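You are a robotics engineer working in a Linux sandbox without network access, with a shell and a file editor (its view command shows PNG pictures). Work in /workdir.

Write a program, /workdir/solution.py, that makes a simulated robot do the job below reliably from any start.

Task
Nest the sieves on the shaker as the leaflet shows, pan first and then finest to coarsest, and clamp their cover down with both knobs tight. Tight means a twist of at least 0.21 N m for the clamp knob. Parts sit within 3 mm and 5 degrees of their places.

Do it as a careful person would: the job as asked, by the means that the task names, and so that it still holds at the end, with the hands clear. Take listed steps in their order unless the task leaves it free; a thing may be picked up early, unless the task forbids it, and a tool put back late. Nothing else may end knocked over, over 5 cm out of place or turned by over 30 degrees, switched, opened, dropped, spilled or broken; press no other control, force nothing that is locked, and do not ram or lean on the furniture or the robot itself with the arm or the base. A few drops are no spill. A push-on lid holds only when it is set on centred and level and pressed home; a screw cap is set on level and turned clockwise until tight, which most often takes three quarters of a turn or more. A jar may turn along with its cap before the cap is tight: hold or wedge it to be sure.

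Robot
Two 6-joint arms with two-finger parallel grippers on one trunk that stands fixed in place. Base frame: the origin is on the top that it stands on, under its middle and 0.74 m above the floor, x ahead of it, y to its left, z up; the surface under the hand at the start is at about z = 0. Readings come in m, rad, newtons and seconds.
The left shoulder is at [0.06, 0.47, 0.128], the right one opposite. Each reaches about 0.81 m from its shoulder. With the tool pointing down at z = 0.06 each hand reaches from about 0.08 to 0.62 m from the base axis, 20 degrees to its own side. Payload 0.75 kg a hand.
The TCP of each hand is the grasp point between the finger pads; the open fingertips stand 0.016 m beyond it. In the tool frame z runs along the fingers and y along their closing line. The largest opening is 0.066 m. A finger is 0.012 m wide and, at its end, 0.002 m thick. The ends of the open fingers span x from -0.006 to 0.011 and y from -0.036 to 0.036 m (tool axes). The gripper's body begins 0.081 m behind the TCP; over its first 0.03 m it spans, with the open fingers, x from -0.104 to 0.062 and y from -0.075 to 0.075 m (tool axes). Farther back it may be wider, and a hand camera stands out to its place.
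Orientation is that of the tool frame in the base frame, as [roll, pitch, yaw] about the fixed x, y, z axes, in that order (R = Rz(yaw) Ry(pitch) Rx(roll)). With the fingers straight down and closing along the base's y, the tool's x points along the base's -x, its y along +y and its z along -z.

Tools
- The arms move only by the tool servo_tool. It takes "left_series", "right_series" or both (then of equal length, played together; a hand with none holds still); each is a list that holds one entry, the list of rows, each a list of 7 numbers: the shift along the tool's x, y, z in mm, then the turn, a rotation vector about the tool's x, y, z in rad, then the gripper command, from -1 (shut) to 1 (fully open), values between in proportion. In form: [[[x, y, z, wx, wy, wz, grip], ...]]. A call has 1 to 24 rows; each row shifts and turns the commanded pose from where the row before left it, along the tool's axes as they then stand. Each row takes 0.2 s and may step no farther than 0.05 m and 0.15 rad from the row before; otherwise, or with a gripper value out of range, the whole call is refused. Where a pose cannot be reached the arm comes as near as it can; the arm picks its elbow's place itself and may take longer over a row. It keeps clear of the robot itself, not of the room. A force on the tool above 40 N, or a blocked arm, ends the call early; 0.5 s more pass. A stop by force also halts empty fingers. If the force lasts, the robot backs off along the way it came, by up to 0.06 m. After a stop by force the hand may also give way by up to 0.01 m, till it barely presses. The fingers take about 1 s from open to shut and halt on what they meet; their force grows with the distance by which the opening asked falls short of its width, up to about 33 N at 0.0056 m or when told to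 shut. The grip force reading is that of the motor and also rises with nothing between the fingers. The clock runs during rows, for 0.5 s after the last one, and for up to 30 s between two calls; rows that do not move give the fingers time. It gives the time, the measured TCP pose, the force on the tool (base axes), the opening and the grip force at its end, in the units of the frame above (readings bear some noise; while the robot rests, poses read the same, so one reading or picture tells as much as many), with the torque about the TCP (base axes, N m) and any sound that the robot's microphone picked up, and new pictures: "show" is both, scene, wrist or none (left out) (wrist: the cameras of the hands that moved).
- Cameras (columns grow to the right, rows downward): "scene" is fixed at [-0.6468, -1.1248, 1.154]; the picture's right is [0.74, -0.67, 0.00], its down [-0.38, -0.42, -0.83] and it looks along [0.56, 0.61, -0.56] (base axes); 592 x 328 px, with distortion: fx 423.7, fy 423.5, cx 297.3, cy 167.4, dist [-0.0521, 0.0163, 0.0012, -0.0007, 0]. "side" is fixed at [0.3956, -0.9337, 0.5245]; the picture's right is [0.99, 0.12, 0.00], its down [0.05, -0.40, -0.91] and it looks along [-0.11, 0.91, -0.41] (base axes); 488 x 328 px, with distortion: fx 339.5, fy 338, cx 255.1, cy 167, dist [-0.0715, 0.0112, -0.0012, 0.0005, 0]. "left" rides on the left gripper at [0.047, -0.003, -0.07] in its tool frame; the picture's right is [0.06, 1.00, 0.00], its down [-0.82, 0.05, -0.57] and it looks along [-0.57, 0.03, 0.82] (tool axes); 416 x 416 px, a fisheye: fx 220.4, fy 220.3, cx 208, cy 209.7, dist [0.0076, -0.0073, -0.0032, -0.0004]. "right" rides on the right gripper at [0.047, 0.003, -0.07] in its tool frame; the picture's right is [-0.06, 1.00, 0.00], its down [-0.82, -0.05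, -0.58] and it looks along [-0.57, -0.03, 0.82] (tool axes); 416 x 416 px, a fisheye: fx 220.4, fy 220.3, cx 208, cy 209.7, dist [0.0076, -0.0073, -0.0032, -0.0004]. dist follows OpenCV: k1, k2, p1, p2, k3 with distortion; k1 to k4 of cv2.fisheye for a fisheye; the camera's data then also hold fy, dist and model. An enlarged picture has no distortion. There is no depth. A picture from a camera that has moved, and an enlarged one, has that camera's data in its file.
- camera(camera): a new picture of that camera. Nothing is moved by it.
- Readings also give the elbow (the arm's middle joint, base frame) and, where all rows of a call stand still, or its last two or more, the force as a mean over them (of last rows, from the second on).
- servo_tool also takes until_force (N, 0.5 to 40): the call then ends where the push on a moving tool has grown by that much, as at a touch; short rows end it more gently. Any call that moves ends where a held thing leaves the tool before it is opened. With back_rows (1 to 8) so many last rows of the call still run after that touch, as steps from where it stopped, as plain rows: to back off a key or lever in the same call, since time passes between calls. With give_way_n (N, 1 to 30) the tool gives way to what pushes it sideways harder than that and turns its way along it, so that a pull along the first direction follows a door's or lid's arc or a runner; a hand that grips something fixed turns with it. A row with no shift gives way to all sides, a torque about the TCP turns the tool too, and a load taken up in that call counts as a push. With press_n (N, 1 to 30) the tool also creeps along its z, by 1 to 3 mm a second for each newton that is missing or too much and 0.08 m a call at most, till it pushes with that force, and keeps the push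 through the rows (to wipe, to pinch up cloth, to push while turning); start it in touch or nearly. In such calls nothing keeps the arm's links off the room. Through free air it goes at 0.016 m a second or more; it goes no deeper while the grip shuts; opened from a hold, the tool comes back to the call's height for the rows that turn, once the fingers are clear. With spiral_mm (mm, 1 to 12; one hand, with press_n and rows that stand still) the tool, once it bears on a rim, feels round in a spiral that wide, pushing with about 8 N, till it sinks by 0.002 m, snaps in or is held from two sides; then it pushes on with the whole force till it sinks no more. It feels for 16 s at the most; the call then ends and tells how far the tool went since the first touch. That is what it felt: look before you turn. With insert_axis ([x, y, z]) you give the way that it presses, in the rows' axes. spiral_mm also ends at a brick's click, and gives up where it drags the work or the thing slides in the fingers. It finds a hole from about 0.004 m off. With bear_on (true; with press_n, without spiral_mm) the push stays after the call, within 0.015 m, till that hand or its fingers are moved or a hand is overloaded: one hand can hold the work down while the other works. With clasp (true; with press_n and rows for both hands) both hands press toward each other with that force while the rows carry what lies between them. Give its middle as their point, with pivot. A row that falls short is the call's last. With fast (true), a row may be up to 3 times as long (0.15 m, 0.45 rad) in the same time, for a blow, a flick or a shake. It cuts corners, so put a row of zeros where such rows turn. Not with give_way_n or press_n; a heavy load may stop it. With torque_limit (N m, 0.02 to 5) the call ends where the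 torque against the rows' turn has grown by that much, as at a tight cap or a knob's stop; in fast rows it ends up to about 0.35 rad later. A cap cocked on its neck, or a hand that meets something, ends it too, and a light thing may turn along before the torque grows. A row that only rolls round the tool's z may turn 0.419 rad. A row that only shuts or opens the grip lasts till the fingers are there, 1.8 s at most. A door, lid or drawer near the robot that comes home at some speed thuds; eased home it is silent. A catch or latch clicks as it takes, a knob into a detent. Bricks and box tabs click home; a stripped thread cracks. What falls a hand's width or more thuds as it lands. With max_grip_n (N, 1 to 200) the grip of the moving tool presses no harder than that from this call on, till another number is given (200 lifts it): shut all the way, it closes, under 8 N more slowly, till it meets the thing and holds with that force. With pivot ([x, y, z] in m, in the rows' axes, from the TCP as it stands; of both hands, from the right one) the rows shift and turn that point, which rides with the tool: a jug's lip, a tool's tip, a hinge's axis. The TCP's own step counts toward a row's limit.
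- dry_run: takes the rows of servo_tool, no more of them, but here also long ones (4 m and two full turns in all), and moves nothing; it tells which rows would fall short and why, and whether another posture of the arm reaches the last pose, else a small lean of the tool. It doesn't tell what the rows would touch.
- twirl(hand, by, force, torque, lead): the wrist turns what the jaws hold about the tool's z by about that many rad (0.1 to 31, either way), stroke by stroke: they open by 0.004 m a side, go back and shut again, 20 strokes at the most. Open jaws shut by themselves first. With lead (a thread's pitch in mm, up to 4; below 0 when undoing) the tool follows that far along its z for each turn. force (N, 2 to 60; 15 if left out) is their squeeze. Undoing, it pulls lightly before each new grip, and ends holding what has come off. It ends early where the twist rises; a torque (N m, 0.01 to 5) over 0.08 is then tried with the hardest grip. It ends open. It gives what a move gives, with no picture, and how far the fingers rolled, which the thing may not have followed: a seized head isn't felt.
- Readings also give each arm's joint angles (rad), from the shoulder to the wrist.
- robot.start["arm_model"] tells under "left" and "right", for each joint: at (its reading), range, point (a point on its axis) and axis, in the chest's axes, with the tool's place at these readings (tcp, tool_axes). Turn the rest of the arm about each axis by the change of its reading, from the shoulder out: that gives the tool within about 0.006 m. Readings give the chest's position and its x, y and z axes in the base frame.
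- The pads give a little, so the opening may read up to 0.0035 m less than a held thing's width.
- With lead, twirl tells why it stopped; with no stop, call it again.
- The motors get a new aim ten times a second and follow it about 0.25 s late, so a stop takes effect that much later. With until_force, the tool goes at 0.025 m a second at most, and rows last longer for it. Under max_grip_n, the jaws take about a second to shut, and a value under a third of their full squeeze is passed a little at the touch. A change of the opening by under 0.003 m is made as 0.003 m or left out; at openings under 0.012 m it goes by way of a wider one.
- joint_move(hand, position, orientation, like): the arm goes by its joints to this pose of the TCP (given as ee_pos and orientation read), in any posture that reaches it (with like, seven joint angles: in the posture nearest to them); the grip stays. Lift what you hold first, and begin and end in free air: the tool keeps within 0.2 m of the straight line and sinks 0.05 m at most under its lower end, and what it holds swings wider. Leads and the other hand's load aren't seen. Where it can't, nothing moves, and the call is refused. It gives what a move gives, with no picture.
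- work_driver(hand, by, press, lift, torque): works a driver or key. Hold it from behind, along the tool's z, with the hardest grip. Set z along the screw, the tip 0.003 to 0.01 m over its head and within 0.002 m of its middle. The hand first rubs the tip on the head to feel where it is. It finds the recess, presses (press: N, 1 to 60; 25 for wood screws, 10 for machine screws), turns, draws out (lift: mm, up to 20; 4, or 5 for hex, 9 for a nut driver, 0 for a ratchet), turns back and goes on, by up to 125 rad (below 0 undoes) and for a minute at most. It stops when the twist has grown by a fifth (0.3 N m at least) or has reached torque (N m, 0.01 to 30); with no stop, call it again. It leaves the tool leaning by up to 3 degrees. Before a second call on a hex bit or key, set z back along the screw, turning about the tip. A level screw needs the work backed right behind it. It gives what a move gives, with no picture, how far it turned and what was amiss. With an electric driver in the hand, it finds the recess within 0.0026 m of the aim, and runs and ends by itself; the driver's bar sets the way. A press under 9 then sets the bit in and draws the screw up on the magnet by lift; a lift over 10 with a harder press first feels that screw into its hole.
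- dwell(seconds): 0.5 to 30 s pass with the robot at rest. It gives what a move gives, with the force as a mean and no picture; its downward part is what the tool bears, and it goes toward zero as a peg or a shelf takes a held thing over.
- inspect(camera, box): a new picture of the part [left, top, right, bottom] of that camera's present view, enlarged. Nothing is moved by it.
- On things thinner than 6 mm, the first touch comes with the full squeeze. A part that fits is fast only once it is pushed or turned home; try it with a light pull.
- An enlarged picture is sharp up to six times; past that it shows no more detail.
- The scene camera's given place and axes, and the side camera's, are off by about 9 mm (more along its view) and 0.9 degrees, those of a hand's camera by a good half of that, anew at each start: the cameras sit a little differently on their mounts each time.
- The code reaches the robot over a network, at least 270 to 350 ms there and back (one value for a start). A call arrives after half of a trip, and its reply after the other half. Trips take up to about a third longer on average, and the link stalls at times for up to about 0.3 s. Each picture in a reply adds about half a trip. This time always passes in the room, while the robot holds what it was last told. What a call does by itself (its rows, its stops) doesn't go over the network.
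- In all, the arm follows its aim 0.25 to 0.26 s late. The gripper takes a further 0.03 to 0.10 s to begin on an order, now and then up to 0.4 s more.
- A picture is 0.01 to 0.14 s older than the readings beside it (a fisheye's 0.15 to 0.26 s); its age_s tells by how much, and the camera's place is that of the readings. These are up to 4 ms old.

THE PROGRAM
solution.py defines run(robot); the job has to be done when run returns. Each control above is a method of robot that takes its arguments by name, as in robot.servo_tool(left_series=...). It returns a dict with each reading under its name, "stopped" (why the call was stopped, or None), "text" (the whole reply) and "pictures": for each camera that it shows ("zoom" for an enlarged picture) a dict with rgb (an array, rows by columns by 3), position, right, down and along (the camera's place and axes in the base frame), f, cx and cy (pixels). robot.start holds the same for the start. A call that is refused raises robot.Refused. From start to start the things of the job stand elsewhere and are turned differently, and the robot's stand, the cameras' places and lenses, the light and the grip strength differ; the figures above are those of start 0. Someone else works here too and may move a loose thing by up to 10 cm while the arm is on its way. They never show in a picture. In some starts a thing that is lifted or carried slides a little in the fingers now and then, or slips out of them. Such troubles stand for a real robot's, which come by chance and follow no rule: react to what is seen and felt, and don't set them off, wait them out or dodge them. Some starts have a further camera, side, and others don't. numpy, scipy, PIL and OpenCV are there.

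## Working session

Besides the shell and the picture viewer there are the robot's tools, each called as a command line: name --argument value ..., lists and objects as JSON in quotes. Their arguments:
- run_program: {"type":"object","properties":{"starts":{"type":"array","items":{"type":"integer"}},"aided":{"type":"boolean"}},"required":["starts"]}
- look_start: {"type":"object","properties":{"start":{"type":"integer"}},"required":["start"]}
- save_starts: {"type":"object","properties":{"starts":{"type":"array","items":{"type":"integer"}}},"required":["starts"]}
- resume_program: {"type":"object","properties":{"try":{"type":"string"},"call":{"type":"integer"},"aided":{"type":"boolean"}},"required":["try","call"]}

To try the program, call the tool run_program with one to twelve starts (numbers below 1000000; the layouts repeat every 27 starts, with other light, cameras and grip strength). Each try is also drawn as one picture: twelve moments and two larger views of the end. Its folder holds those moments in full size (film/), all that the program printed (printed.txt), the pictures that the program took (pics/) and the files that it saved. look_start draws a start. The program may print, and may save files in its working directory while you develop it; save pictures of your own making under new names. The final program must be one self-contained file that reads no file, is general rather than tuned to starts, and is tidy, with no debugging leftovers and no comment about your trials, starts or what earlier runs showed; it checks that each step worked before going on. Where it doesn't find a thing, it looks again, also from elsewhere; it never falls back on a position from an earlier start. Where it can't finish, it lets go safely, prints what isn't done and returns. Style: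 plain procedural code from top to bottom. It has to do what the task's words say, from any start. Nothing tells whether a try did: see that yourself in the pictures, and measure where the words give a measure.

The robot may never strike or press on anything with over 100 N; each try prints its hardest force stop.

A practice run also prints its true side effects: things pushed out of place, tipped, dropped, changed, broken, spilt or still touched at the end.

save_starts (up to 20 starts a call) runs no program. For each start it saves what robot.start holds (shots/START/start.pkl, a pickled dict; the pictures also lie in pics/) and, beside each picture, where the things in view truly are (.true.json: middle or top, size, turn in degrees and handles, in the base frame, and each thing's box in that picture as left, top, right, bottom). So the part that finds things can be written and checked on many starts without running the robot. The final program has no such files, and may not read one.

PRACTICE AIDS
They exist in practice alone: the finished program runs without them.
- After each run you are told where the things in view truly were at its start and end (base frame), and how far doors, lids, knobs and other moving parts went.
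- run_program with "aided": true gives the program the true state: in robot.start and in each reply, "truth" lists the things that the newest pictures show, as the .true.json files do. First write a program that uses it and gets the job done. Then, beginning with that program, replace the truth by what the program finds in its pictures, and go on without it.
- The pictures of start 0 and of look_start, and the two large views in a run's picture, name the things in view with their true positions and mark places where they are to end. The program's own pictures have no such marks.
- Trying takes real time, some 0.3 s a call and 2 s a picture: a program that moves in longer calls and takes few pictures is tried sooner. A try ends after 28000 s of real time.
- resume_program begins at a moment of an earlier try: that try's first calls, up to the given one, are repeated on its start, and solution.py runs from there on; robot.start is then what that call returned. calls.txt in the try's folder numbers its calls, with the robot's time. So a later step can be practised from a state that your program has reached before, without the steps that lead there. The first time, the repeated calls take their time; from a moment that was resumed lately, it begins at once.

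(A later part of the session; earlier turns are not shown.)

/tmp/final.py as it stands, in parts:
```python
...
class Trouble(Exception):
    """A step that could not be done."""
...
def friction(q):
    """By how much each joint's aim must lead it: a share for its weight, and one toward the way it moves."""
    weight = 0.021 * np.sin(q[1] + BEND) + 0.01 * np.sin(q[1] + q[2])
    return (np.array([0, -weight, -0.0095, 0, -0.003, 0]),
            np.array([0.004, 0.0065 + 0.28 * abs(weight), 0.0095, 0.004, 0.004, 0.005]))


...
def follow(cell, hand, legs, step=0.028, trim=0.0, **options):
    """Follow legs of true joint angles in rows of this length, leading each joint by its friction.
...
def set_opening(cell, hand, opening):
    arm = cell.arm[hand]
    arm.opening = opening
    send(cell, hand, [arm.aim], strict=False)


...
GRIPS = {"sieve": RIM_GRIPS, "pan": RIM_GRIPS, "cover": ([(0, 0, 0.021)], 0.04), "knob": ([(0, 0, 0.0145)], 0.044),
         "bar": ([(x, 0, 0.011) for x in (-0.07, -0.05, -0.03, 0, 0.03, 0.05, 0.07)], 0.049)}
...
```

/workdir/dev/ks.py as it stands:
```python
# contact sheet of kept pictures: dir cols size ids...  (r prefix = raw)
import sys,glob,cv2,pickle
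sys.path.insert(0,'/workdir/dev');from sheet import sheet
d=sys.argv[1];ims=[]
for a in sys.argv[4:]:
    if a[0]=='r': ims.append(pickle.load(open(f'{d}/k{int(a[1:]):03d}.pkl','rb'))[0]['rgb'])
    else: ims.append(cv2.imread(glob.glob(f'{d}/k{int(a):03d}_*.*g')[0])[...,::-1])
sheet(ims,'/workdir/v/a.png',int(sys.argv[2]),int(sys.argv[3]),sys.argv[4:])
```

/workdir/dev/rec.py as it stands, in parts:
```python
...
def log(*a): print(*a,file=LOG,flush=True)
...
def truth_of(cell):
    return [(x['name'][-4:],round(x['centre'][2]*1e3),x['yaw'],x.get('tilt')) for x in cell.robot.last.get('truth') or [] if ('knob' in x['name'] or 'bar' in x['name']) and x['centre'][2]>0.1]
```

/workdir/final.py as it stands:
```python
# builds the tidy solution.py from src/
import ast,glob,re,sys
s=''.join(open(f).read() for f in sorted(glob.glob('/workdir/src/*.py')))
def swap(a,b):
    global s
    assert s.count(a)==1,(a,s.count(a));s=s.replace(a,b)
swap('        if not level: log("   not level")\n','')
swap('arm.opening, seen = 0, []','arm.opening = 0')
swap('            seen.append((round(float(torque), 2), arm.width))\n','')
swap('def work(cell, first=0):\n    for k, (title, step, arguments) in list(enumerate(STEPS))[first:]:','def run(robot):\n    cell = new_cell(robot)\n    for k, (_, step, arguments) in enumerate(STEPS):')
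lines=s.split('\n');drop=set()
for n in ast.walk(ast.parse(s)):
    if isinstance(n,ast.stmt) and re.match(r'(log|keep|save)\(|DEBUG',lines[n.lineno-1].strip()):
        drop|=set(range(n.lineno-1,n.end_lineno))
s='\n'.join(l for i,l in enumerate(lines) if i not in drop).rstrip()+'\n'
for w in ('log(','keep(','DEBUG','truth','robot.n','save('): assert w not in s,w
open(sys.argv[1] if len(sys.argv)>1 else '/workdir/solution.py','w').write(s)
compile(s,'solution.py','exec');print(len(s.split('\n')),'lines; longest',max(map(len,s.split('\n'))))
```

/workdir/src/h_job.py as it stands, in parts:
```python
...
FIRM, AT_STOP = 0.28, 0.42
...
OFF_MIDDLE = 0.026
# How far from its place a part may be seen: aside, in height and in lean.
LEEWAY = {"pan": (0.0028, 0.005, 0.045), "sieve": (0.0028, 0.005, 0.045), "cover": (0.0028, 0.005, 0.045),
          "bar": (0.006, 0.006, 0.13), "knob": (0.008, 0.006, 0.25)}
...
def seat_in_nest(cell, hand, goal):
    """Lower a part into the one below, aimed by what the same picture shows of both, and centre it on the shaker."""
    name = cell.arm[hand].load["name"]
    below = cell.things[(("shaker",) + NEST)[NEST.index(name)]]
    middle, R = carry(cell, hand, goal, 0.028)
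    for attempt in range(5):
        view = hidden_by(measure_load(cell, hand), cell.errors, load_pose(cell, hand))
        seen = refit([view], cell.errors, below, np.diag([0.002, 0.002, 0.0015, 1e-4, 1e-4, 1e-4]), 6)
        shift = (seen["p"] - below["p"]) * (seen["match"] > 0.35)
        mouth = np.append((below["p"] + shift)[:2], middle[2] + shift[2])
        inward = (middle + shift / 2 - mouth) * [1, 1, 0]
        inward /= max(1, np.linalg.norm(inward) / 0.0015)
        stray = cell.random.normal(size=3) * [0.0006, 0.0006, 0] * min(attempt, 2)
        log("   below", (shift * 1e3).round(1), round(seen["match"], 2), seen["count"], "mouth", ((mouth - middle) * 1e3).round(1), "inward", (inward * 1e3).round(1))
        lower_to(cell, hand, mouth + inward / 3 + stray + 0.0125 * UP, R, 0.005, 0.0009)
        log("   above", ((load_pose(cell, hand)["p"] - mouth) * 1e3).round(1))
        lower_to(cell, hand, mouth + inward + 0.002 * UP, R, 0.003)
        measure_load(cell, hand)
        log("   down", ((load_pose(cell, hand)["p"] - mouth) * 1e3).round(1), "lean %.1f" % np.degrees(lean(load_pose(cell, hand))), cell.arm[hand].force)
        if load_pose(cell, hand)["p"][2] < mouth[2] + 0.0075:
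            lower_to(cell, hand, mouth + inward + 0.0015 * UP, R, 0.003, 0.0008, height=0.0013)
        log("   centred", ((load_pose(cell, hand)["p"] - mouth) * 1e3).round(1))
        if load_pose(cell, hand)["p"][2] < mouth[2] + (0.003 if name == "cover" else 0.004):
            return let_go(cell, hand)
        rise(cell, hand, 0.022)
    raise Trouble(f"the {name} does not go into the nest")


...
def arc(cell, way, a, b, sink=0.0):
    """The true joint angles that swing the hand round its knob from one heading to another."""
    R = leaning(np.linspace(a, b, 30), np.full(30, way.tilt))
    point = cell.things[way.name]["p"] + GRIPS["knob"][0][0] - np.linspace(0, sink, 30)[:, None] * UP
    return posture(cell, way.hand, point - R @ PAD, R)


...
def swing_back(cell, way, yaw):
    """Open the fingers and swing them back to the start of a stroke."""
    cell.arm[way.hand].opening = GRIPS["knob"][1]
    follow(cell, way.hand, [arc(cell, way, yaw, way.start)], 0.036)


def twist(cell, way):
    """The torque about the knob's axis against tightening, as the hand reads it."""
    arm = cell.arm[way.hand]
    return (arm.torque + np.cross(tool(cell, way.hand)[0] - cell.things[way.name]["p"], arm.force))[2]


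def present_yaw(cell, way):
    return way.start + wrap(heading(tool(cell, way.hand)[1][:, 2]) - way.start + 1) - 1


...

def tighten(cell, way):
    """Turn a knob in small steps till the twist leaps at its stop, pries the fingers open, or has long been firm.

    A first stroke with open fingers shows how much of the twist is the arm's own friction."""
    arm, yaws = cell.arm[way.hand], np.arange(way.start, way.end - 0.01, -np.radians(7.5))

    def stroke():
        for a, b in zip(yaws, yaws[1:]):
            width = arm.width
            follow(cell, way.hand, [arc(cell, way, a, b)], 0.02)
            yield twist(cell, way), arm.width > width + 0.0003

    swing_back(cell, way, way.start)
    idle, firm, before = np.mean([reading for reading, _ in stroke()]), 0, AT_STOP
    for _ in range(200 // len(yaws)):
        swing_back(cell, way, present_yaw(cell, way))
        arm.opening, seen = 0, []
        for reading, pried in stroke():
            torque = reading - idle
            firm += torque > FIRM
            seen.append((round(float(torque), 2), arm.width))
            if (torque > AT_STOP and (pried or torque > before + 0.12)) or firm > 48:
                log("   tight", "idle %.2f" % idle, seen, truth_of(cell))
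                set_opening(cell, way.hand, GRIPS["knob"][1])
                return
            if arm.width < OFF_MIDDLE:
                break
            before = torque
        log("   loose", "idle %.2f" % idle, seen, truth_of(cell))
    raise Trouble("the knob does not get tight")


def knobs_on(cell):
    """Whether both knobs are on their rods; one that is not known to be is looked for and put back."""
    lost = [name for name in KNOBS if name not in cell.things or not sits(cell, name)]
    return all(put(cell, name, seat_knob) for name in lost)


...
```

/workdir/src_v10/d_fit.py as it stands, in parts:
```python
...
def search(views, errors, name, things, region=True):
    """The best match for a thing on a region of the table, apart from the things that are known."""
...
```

```bash
cd /workdir && python dev/ks.py runs/054_start79 2 700 33 36 37 38 && cp v/a.png v/b.png && python dev/ks.py runs/054_start84 2 700 33 40 42 47; grep -h -A1 -B0 "below" runs/054_start*/log.txt runs/052_start*/log.txt | grep below | awk 'NR>0' | wc -l; for d in runs/054_start* runs/052_start*; do awk '/^cover (left|right)/{f=1} /^bar /{f=0} f && /below|placed/{printf "%s | ", $0} END{print ""}' $d/log.txt | sed 's/  */ /g' | sed "s|^|$(basename $d) |" | cut -c1-260; done
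```

```text
171
054_start72  below [ 0.1 -0.2 0.4] 0.69 48 mouth [ 0.8 -1.2 0.4] inward [-0.8 1.1 -0. ] | placed cover [0.8 0.2 0.8] lean 0.2 0.72 85 | 
054_start73  below [-0.3 -0.1 1.1] 0.83 52 mouth [-0.7 -0.7 1.1] inward [ 0.5 0.6 -0. ] | placed cover [ 0.5 -0.1 1.5] lean 0.2 0.7 86 | 
054_start74  below [-0.2 -0.1 1.2] 0.74 44 mouth [-0.9 -0.5 1.2] inward [ 0.8 0.5 -0. ] | placed cover [-0. 0.1 1.4] lean 0.2 0.72 86 | 
054_start75  below [ 0.4 -0.1 1.1] 0.8 48 mouth [-0.2 -0.5 1.1] inward [ 0.4 0.4 -0. ] | placed cover [ 0.3 -0.5 0.9] lean 0.1 0.77 86 | 
054_start76  below [-0.6 -0.4 1. ] 0.68 41 mouth [ 0. -0.5 1. ] inward [-0.3 0.3 -0. ] | placed cover [0.2 0.1 1.4] lean 0.1 0.74 86 | 
054_start77  below [0.1 0.4 0.3] 0.74 20 mouth [0.5 0.2 0.3] inward [-0.4 -0. -0. ] | placed cover [0.3 0.2 1.1] lean 0.3 0.78 83 | 
054_start79  below [-4.9 0.4 -1.8] 0.58 36 mouth [-4.5 0.3 -1.8] inward [ 1.5 -0.1 0. ] | placed cover [-2.8 0. 0.9] lean 0.3 0.77 86 | 
054_start81  below [-0.4 -0. 1.1] 0.78 48 mouth [-1.1 -0.6 1.1] inward [ 0.9 0.6 -0. ] | placed cover [-1.6 0.3 0.5] lean 0.3 0.76 86 | 
054_start83  below [0.3 0. 1.1] 0.85 47 mouth [ 0.4 -0.2 1.1] inward [-0.3 0.2 -0. ] | placed cover [ 0.8 -0.1 1.2] lean 0.3 0.8 86 | 
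054_start84  below [-4.1 -1. -2. ] 0.36 5 mouth [-3.6 -1.4 -2. ] inward [1.3 0.8 0. ] | placed cover [-2.8 -0.5 1. ] lean 0.1 0.77 84 | below [-3.9 -0.7 -1.7] 0.65 14 mouth [-3.4 -1.1 -1.7] inward [1.3 0.7 0. ] | placed cover [-2.3 -0.6 0.8] lean 0.2 0.81 86 |
054_start85  below [-0.1 -0.1 0.2] 0.77 25 mouth [ 0.2 -0.5 0.2] inward [-0.2 0.5 -0. ] | placed cover [ 0.2 -1.2 0.4] lean 0.0 0.77 86 | 
054_start93  below [ 0.1 -0.7 0.4] 0.68 22 mouth [-0. -1. 0.4] inward [ 0.1 0.6 -0. ] | placed cover [-0.5 -0.4 1.3] lean 0.1 0.81 85 | 
052_start105  below [ 0.6 -0.4 -1.2] 0.72 17 mouth [ 0.5 -0.9 -1.2] inward [-0.2 0.7 0. ] | placed cover [ 1.4 -0.6 1.3] lean 0.1 0.74 86 | 
052_start55  below [0.1 0.5 0.9] 0.84 44 mouth [0.1 0.3 0.9] inward [-0.1 -0.1 -0. ] | placed cover [-0. -1.3 0.9] lean 0.1 0.77 86 | 
052_start59  below [ 0.1 -0. 0.8] 0.68 21 mouth [-1. -1.3 0.8] inward [ 0.9 1.2 -0. ] | placed cover [-0.1 -0.2 0.9] lean 0.3 0.8 85 | 
052_start60  below [ 0.1 -0.8 1.2] 0.79 51 mouth [-0.1 -0.6 1.2] inward [ 0.1 0.3 -0. ] | placed cover [ 0.6 -1.3 1.5] lean 0.2 0.7 86 | 
052_start61  below [ 0.3 -0.1 1.2] 0.78 56 mouth [ 0.5 -1. 1.2] inward [-0.4 0.9 -0. ] | placed cover [-0.1 0.7 0.4] lean 0.3 0.71 86 | 
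052_start62  below [ 0.1 -0.3 1.4] 0.8 67 mouth [-0.6 -0.1 1.4] inward [ 0.6 -0.1 -0. ] | placed cover [0.2 0.1 1.5] lean 0.2 0.68 87 | 
052_start63  below [0.5 0. 0.5] 0.74 32 mouth [ 0.2 -0.2 0.5] inward [ 0.1 0.2 -0. ] | placed cover [-0.7 0. 0.5] lean 0.3 0.75 86 | 
052_start64  below [-0.2 -0.1 0.7] 0.83 50 mouth [0.3 0.1 0.7] inward [-0.4 -0.1 -0. ] | placed cover [ 0.1 -0.6 0.7] lean 0.1 0.78 86 | 
052_start65  below [ 0.1 -0.2 1. ] 0.75 42 mouth [-1.1 -0.1 1. ] inward [ 1.1 -0. -0. ] | placed cover [-0.9 -0.1 1.1] lean 0.1 0.73 86 | 
052_start70  below [0.1 0.1 0.8] 0.76 27 mouth [ 0.2 -0.8 0.8] inward [-0.1 0.8 -0. ] | placed cover [ 1.2 -0.4 0.9] lean 0.4 0.73 82 | 
052_start71  below [-0.2 0.1 0.7] 0.73 33 mouth [ 0.4 -1. 0.7] inward [-0.5 1.1 -0. ] | placed cover [-0.4 0.2 1. ] lean 0.2 0.7 86 | 
052_start80  below [0.6 0.5 0.2] 0.54 6 mouth [0.6 1.1 0.2] inward [-0.4 -0.8 -0. ] | placed cover [0.7 1.1 1. ] lean 0.3 0.79 78 | 
```

View /workdir/v/b.png

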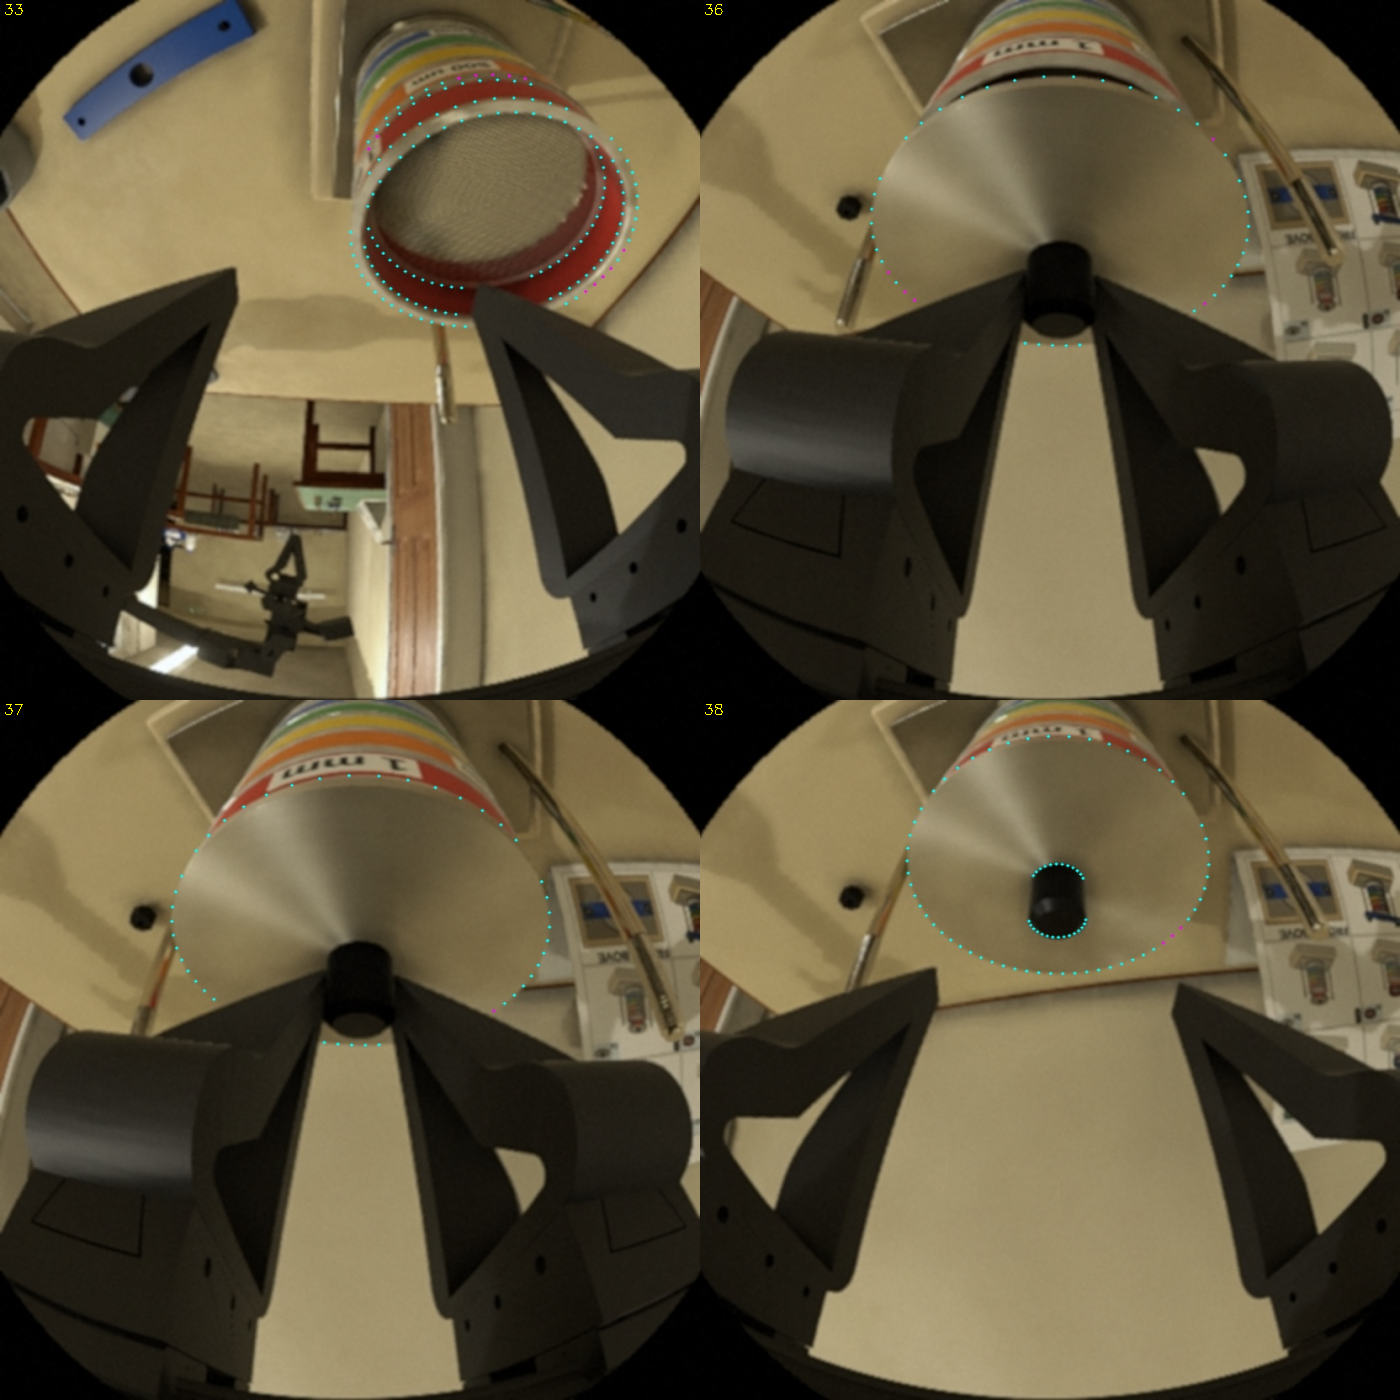

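```bash
cd /workdir && sed -n 95,240p src/d_fit.py; cat > dev/t93.py <<'E'
import glob,re,numpy as np
o={}
for f in sorted(glob.glob('/workdir/runs/05[0-4]_start*/log.txt')+glob.glob('/workdir/runs/04[3-9]_start*/log.txt')):
    name=None
    for l in open(f):
        m=re.match(r'(\w+) (left|right) merit',l)
        if m: name=m[1]
        m=re.search(r'below \[([^\]]*)\] ([\d.]+) (\d+)',l)
        if m:
            v=np.array(m[1].split(),float);o.setdefault(name,[]).append(v)
            if np.linalg.norm(v)>2.6: print(f.split('/')[-2],name,v,m[2],m[3])
for n,v in o.items(): print(n,len(v),np.median(v,0),np.percentile(np.abs(v),90,axis=0))
E
python dev/t93.py
```

```text
                        corner = out * half[axis] + side * length
                        add(corner + np.outer(np.linspace(0.002, top - 0.002, 8), UP), UP, -side, COLOUR)
    if kind == "bar":
        for x, radius in ((-ROD_APART, 0.0047), (0, 0.0113), (ROD_APART, 0.0047)):
            circle(radius, np.array([x, 0, 0.012]), PLAIN, (1, 0), -1, 1)
    if kind == "shaker":
        for y in (-ROD_APART, ROD_APART):
            foot = np.array([0, y, 0])
            for side in np.outer((1, -1), unit(np.cross(UP, camera - foot))):
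                add(foot + side * ROD_RADIUS + np.outer(np.linspace(0.08, ROD_TOP - 0.006, 20), UP), UP, side, PLAIN)
    return np.vstack(rows)


def measure(view, place, axes, thing, window):
    """Compare a thing's outline with the edges within about window pixels of it in a view.

    Gives the outline's points, each one's pixel motion per metre, how far off the edge lies,
    how clear that edge is, and whether the point is in sight."""
    rows = outline(thing["name"], thing["R"].T @ (place - thing["p"]))
    points, to_camera = rows[:, :3] @ thing["R"].T + thing["p"], thing["R"].T @ axes
    c = (points - place) @ axes
    pixels = lens(view, c)
    motion = np.stack([(lens(view, c + step) - pixels) / 1e-5 for step in np.eye(3) * 1e-5], 2)
    tangent = unit((motion @ (rows[:, 3:6] @ to_camera)[..., None])[..., 0])
    normal = tangent[:, ::-1] * [-1, 1]
    slope = (normal[:, None] @ motion)[:, 0]
    sign = np.where((slope * (rows[:, 6:9] @ to_camera)).sum(1) < 0, -1, 1)[:, None]
    normal, slope = normal * sign, slope * sign @ axes.T
    steps = np.arange(-np.ceil(2 * window) - 1, np.ceil(2 * window) + 1.1, 0.5)
    line = pixels[:, None] + normal[:, None] * steps[:, None]
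    F = sum(sample(view["F"], line + tangent[:, None] * k) for k in (-1.2, 0, 1.2)) / 3
    change, mark = F[:, 2:] - F[:, :-2], rows[:, 9:]
    a, b, _ = HUE.get(thing["name"], (0, 0, 0))
    strength = np.where(mark == PLAIN, np.linalg.norm(change, axis=2),
                        np.where(mark == DARK, -change[..., 0], 1.5 * change[..., 1:] @ [a, b])).clip(0)
    before, at, after, steps = strength[:, :-2], strength[:, 1:-1], strength[:, 2:], steps[2:-2]
    merit = ((at >= before) & (at > after)) * np.sqrt(at) * np.exp(-0.5 * (steps / window) ** 2)
    best = np.arange(len(rows)), merit.argmax(1)
    before, at, after = before[best], at[best], after[best]
    off = steps[best[1]] + 0.25 * np.clip((before - after) / np.minimum(before - 2 * at + after, -1e-9), -1, 1)
    in_sight = (sample(view["open"], pixels[None])[0] > 0.99) & (c[:, 2] > 0.01) & ~screened(view, place, points)
    return points, slope, off, at ** 2 / (at ** 2 + 0.03 ** 2) * (merit[best] > 0) * in_sight, in_sight


def shows(view, place, axes, thing):
    c = (thing["p"] + 0.02 * UP - place) @ axes
    far = np.linalg.norm(c)
    return c[2] > 0 and far < 0.6 and np.abs(lens(view, c) - view["cx"]).max() < view["cx"] + view["f"] * 0.12 / far


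def window_for(view, window):
    return window if view["wide"] else max(window * view["f"] / 315, 1.2)


def weigh(view, off, clear, window):
    return clear / (1 + (off / window) ** 2) ** 2 * 0.3 * min(1, 600 / view["f"])


# How far a pose may be off its guess: each column is a likely shift and turn.
ON_TABLE = np.diag([0.02, 0.02, 1e-6, 1e-6, 1e-6, 0.3])


def calibrate(views, things, errors, windows):
    """Fit both arms' errors, and the places of things standing on the table, to the edges in the views."""
    spread = np.concatenate([ERROR_SPREAD, ERROR_SPREAD, np.tile(np.diag(ON_TABLE), len(things))])
    for window in windows:
        H = np.diag(spread ** -2.0)
        g = -H @ np.concatenate([*(errors[h] for h in HANDS), np.zeros(6 * len(things))])
        for view in views:
            x, first, wide = errors[view["hand"]], ERRORS * HANDS.index(view["hand"]), window_for(view, window)
            place, axes = eye(view, x)
            moved = [eye(view, x + step) for step in np.eye(ERRORS) * 1e-6]
            effect = np.array([[*(p - place), *rotvec(A @ axes.T)] for p, A in moved]).T / 1e-6
            for k, thing in enumerate(things):
                if shows(view, place, axes, thing):
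                    points, slope, off, clear, _ = measure(view, place, axes, thing, wide)
                    J, own = np.zeros((len(off), len(g))), 2 * ERRORS + 6 * k
                    J[:, first:first + ERRORS] = -np.hstack([slope, np.cross(points - place, slope)]) @ effect
                    J[:, own:own + 6] = np.hstack([slope, np.cross(points - thing["p"], slope)])
                    weighted = J.T * weigh(view, off, clear, wide)
                    H, g = H + weighted @ J, g + weighted @ off
        step = np.linalg.solve(H, g)
        for hand, change in zip(HANDS, step[:2 * ERRORS].reshape(2, -1)):
            errors[hand] = errors[hand] + change
        for thing, move in zip(things, step[2 * ERRORS:].reshape(-1, 6)):
            thing.update(p=thing["p"] + move[:3], R=rot(move[3:]) @ thing["R"])


def fit(views, errors, guess, windows, spread=ON_TABLE):
    """Fit one thing's pose to the views. spread tells how far shift and turn may be off the guess.

    The result also tells how many outline points were in sight and which share of them lay on an edge."""
    thing, moved, prior = dict(guess), np.zeros(6), np.linalg.inv(spread @ spread.T)
    eyes = [(view, *eye(view, errors[view["hand"]])) for view in views]
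    for window in windows:
        H, g, hits, count = prior, -prior @ moved, 0, 0
        for view, place, axes in eyes:
            if shows(view, place, axes, thing):
                wide = window_for(view, window)
                points, slope, off, clear, in_sight = measure(view, place, axes, thing, wide)
                J = np.hstack([slope, np.cross(points - thing["p"], slope)])
                weighted = J.T * weigh(view, off, clear, wide)
                H, g = H + weighted @ J, g + weighted @ off
                hits, count = hits + clear @ np.exp(-0.5 * (off / (0.7 * wide)) ** 2), count + in_sight.sum()
        step = np.linalg.solve(H, g)
        moved += step
        thing.update(p=thing["p"] + step[:3], R=rot(step[3:]) @ thing["R"], match=hits / (count + 5), count=count)
    return thing


def refit(views, errors, guess, spread, starts=18):
    """The best of several fits that begin at the guess and round it."""
    steps = np.random.default_rng(0).normal(size=(starts, 6)) @ spread.T * (np.arange(starts) > 0)[:, None]
    tries = [fit(views[:1], errors, dict(guess, p=guess["p"] + step[:3], R=rot(step[3:]) @ guess["R"]),
                 [14, 9, 6, 4, 3, 2][k % 3:], spread) for k, step in enumerate(steps)]
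    tries = sorted(tries, key=lambda t: -t["match"])[:5 if len(views) > 1 else 1]
    finals = [fit(views, errors, thing, [5, 4] * (k % 2) + [3, 2, 2, 1.7], spread) for k, thing in enumerate(tries)]
    return max(finals, key=lambda t: t["match"])


def hidden_by(view, errors, thing):
    """A copy of a view in which the part that a thing covers does not count."""
    place, axes = eye(view, errors[view["hand"]])
    points = outline(thing["name"], thing["R"].T @ (place - thing["p"]))[:, :3]
    points = np.vstack([points, points * [0.92, 0.92, 0]]) @ thing["R"].T + thing["p"]
    hull = cv2.convexHull(lens(view, (points - place) @ axes).clip(-2000, 2000).astype(np.int32))
    return dict(view, open=cv2.erode(cv2.fillConvexPoly(view["open"].copy(), hull, 0), np.ones((7, 7), np.uint8)))


def unmasked(view):
    """A copy of a view in which dark things that touch the fingers count."""
    return dict(view, open=np.pad(np.ones_like(view["open"][4:-4, 4:-4]), 4))


def search(views, errors, name, things, region=True):
    """The best match for a thing on a region of the table, apart from the things that are known."""
    kind, views = name if name in SIEVES else kind_of(name), [dict(view, shaker=things.get("shaker")) for view in views]
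    layers = [overhead(view, errors[view["hand"]], CHART_HEIGHT.get(kind, 0.019)) for view in views]
    found = []
    for spot, value in peaks(chart(layers, kind) * uncovered(things.values()) * region, 3):
        turns = {"bar": np.arange(0, np.pi, 0.1), "shaker": np.arange(-0.7, 0.71, 0.05)}.get(kind, [0])
        tries = [fit(views, errors, dict(name=name, p=spot, R=rz(a)), [2.5]) for a in turns]
        thing = fit(views, errors, max(tries, key=lambda t: t["match"]), [3, 2.5, 2, 1.5, 1.2, 1.2])
        found.append(dict(thing, likeness=value))
    return max(found, key=lambda t: t["match"] * max(t["likeness"], 0) ** 0.5)

054_start79 cover [-4.9  0.4 -1.8] 0.58 36
054_start84 cover [-4.1 -1.  -2. ] 0.36 5
054_start84 cover [-3.9 -0.7 -1.7] 0.65 14
pan 36 [-0.3  -0.25 -0.25] [0.75 0.9  0.8 ]
blue 36 [ 0.  -0.1  1.1] [0.9  0.55 1.55]
green 37 [-0.3  0.5  0.1] [1.14 1.08 1.7 ]
yellow 36 [-0.05 -0.1   1.1 ] [0.75 0.7  1.75]
orange 37 [0.3 0.3 0.4] [0.9 0.7 1.1]
red 37 [ 0.1 -0.3  1.4] [0.9  1.   1.74]
cover 37 [ 0.1 -0.1  0.7] [0.6 0.7 1.6]
```

```bash
cd /workdir && cat > dev/t94.py <<'E'
import glob,re,sys,numpy as np
o={}
for f in sorted(sum((glob.glob(p+'/log.txt') for p in sys.argv[1:]),[])):
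    for l in open(f):
        m=re.search(r'placed (\w+) \[([^\]]*)\] lean ([\d.]+)',l)
        if m:
            v=np.array(m[2].split(),float);o.setdefault(m[1],[]).append(v)
            if np.linalg.norm(v[:2])>2.0 and m[1]!='bar': print(f.split('/')[-2],l.strip())
for n,v in o.items(): print(n,len(v),np.median(v,0),np.percentile(np.linalg.norm(np.array(v)[:,:2],axis=1),[50,90,100]).round(1))
E
python dev/t94.py 'runs/05[0-4]_start*' 'runs/04[3-9]_start*'
```

```text
043_start54 placed green [ 1.8  0.9 -0.9] lean 0.4 0.8 168
043_start56 placed orange [ 2.2 -0.4  1.1] lean 0.2 0.81 164
052_start63 placed green [ 1.8  1.1 -0. ] lean 0.1 0.79 168
052_start65 placed green [ 2.1  0.  -0.1] lean 0.1 0.8 173
054_start79 placed cover [-2.8  0.   0.9] lean 0.3 0.77 86
054_start81 placed blue [2.3 0.4 1.1] lean 0.2 0.72 168
054_start81 placed green [ 3.8  0.8 -0.8] lean 0.3 0.83 164
054_start81 placed orange [ 0.2  2.  -0.7] lean 0.3 0.77 169
054_start83 placed green [ 2.2 -0.2  0.3] lean 0.1 0.83 168
054_start84 placed cover [-2.8 -0.5  1. ] lean 0.1 0.77 84
054_start84 placed cover [-2.3 -0.6  0.8] lean 0.2 0.81 86
pan 36 [ 0.  -0.1  0.2] [0.5 1.1 1.5]
blue 36 [ 0.95 -0.2   1.3 ] [1.2 1.8 2.3]
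green 37 [0.4 0.1 0.6] [0.8 2.  3.9]
yellow 36 [-0.3 -0.3  1.7] [0.7 1.2 1.7]
orange 36 [0.45 0.2  0.4 ] [0.9 1.5 2.2]
red 36 [ 0.  -0.4  1.7] [0.7 1.2 1.7]
cover 37 [ 0.  -0.2  0.9] [0.8 1.6 2.8]
bar 36 [-0.75 -0.2   0.2 ] [1.2 1.8 2.9]
```

```bash
cd /workdir && sed -n 20,100p runs/054_start81/log.txt | grep -v "^      k" | cut -c1-170
```

```text
   below [ 0.3 -0.1 -1.4] 0.59 77 mouth [ 0.3 -0.1 -1.4] inward [-0.2  0.   0. ]
   above [ 0.6 -0.1 13.4]
   load [0.2 0.2 0.2] turn [-0.  -0.3  0. ] 0.77 57 width 0.0035
   down [ 0.4 -0.   1.2] lean 0.2 [0.9 0.8 2.8]
   centred [-0.1 -0.1  0.3]
   placed pan [ 0.3 -0.1 -1.5] lean 0.1 0.81 110
SAVED 2 call 109 clock None
blue left merit 0.0255 tilt 40.0 stop None call 109
   hover blue [ 0.2 -0.9  0.3] 0.77 156
   load [-1.  -3.1  0.3] turn [-0.1  0.4  2.2] 0.66 92 width 0.0023
call 123 stopped: stopped in row 7 (left hand): the held thing left the tool; the commanded pose is now the measured one
TROUBLE the left arm fell short: stopped in row 7 (left hand): the held thing left the tool; the commanded pose is now the measured one call 123
   look_for blue [ 0.2486  0.3948 -0.    ] 0.35 0.54
blue left merit 0.0255 tilt 40.0 stop None call 134
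   hover blue [ 0.4 -0.  -0. ] 0.74 155
   load [-0.4 -2.7  3.3] turn [0.9 2.2 0.7] 0.66 80 width 0.0027
   load [ 0.  -1.  -1.4] turn [ 0.5  1.  -0.2] 0.67 93 width 0.0027
   below [-0.4 -0.6  1.5] 0.82 44 mouth [-0.1 -0.7  1.5] inward [-0.1  0.4 -0. ]
   above [-0.5 -0.5 13. ]
   load [-1.6 -1.   0.7] turn [-0.4  0.1  1.6] 0.73 92 width 0.0027
   down [-2.1 -0.5  2.7] lean 0.2 [ 0.7 -1.1  2.9]
   centred [0.4 0.6 2. ]
   placed blue [2.3 0.4 1.1] lean 0.2 0.72 168
SAVED 3 call 164 clock None
green right merit 0.0255 tilt 35.0 stop None call 164
   hover green [ 0.2 -0.9 -0.6] 0.82 118
   load [-1.4 -0.9  0.5] turn [0.2 0.2 1.5] 0.78 101 width 0.0035
   load [ 2.4  0.6 -2.3] turn [ 2.8 -2.3 -2.8] 0.81 104 width 0.0035
   below [ 1.2  1.4 -1.7] 0.76 69 mouth [ 3.5  1.8 -1.7] inward [-1.4 -0.5  0. ]
   above [-1.2 -0.3 12.6]
   load [-1.5  0.8  0.8] turn [ 0.6  0.3 -3.4] 0.7 79 width 0.0035
   down [-3.4 -1.   2.2] lean 0.5 [ 9.7 18.4  1.3]
   centred [-1.4 -0.4  3. ]
   placed green [ 3.8  0.8 -0.8] lean 0.3 0.83 164
   round green [-0.5 -0.6 -0.1] lean 0.1 0.77
green left merit 0.0331 tilt 30.0 stop None call 205
   hover green [-0.4 -0.4  1.9] 0.77 160
   load [-0.1 -0.4  0.8] turn [ 0.2  0.  -1.5] 0.82 100 width 0.0023
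   load [-0.3  0.5 -0.1] turn [ 0.2 -0.1 -0.2] 0.82 100 width 0.0023
   below [ 0.1 -0.5  1.7] 0.71 61 mouth [ 2.3 -0.1  1.7] inward [-1.5 -0.1 -0. ]
   above [-0.6  0.8 13. ]
   load [ 0.5 -0.2 -0.4] turn [-0.  -0.2 -0.7] 0.75 101 width 0.0023
   down [0.  0.5 1.2] lean 0.3 [ 0.2 -1.4  2.8]
   centred [-1.8  0.   1. ]
   placed green [-0.1  0.6  1.2] lean 0.1 0.79 163
SAVED 4 call 233 clock None
yellow left merit 0.0409 tilt 25.0 stop None call 233
   hover yellow [ 0.6  0.2 -0.3] 0.82 143
   load [-1.5  0.9 -0.3] turn [-0.7  0.8 -0.1] 0.8 101 width 0.0027
   load [-0.9  0.1 -0.6] turn [-0.1  0.3 -2.3] 0.82 105 width 0.0027
   below [ 0.  -0.2  1.7] 0.8 58 mouth [-0.1  0.4  1.7] inward [ 0.1 -0.5 -0. ]
   above [-0.5 -0.3 10.8]
   load [-0.2  0.1 -0.1] turn [ 0.  -0.1 -0.7] 0.82 105 width 0.0027
   down [ 0.3 -1.2  4.2] lean 0.4 [  8.2 -13.9   1.6]
   centred [0.5 0.7 2.8]
   placed yellow [-0.4  1.7  1.6] lean 0.3 0.79 155
```

```bash
cd /workdir && python - <<'E'
s=open('src/h_job.py').read()
def swap(a,b):
    global s
    assert s.count(a)==1,a
    s=s.replace(a,b)
swap('''        shift = (seen["p"] - below["p"]) * (seen["match"] > 0.35)
''','''        # So little shows of the part below that a far shift is believed only on every other attempt.
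        shift = seen["p"] - below["p"]
        shift *= seen["match"] > 0.35 and (np.linalg.norm(shift) < 0.003 or attempt % 2)
''')
swap('''LEEWAY = {"pan": (0.0028, 0.005, 0.045), "sieve": (0.0028, 0.005, 0.045), "cover": (0.0028, 0.005, 0.045),''',
'''LEEWAY = {"pan": (0.0025, 0.005, 0.045), "sieve": (0.0025, 0.005, 0.045), "cover": (0.0025, 0.005, 0.045),''')
a=s.index('def tighten');b=s.index('def knobs_on')
s=s[:a]+'''def tighten(cell, way):
    """Turn a knob in small steps till the twist leaps at its stop, pries the fingers open, or has long been firm.

    A first stroke with open fingers shows how much of the twist is the arm's own friction.
    After they have slid off, the fingers shut later in the stroke, so as to meet the lobes another way."""
    arm, yaws = cell.arm[way.hand], np.arange(way.start, way.end - 0.01, -np.radians(7.5))

    def stroke(open_steps):
        swing_back(cell, way, present_yaw(cell, way))
        for k, (a, b) in enumerate(zip(yaws, yaws[1:])):
            width, arm.opening = arm.width, arm.opening * (k < open_steps)
            follow(cell, way.hand, [arc(cell, way, a, b)], 0.02)
            yield twist(cell, way), arm.width > width + 0.0003

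    idle, firm, slides, before = np.mean([reading for reading, _ in stroke(len(yaws))]), 0, 0, AT_STOP
    for _ in range(200 // len(yaws)):
        seen = []
        for reading, pried in stroke(2 * slides % 6):
            torque = reading - idle
            firm += torque > FIRM
            seen.append((round(float(torque), 2), arm.width))
            if (torque > AT_STOP and (pried or torque > before + 0.12)) or firm * (1 + slides) > 48:
                log("   tight", "idle %.2f" % idle, seen, truth_of(cell))
                set_opening(cell, way.hand, GRIPS["knob"][1])
                return
            if arm.width < OFF_MIDDLE:
                slides += 1
                break
            before = torque
        log("   loose", "idle %.2f" % idle, seen, truth_of(cell))
    raise Trouble("the knob does not get tight")


'''+s[b:]
open('src/h_job.py','w').write(s)
s=open('final.py').read()
swap("swap('arm.opening, seen = 0, []','arm.opening = 0')","swap('        seen = []\\n','')")
open('final.py','w').write(s)
E
./b.sh full && python final.py /tmp/final_test.py && grep -n "present_yaw" -A2 src/h_job.py | head -8
```

```text
1861 lines; longest 124
221:def present_yaw(cell, way):
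222-    return way.start + wrap(heading(tool(cell, way.hand)[1][:, 2]) - way.start + 1) - 1
223-
--
240:            swing_back(cell, way, present_yaw(cell, way))
241-            if not free:
242-                break
--
```

```bash
cd /workdir && cp -r src src_v11 && tail -5 solution.py
```

```text
DEBUG={}
def truth_of(cell):
    return [(x['name'][-4:],round(x['centre'][2]*1e3),x['yaw'],x.get('tilt')) for x in cell.robot.last.get('truth') or [] if ('knob' in x['name'] or 'bar' in x['name']) and x['centre'][2]>0.1]
def run(robot):
    work(new_cell(Rec(robot)))
```

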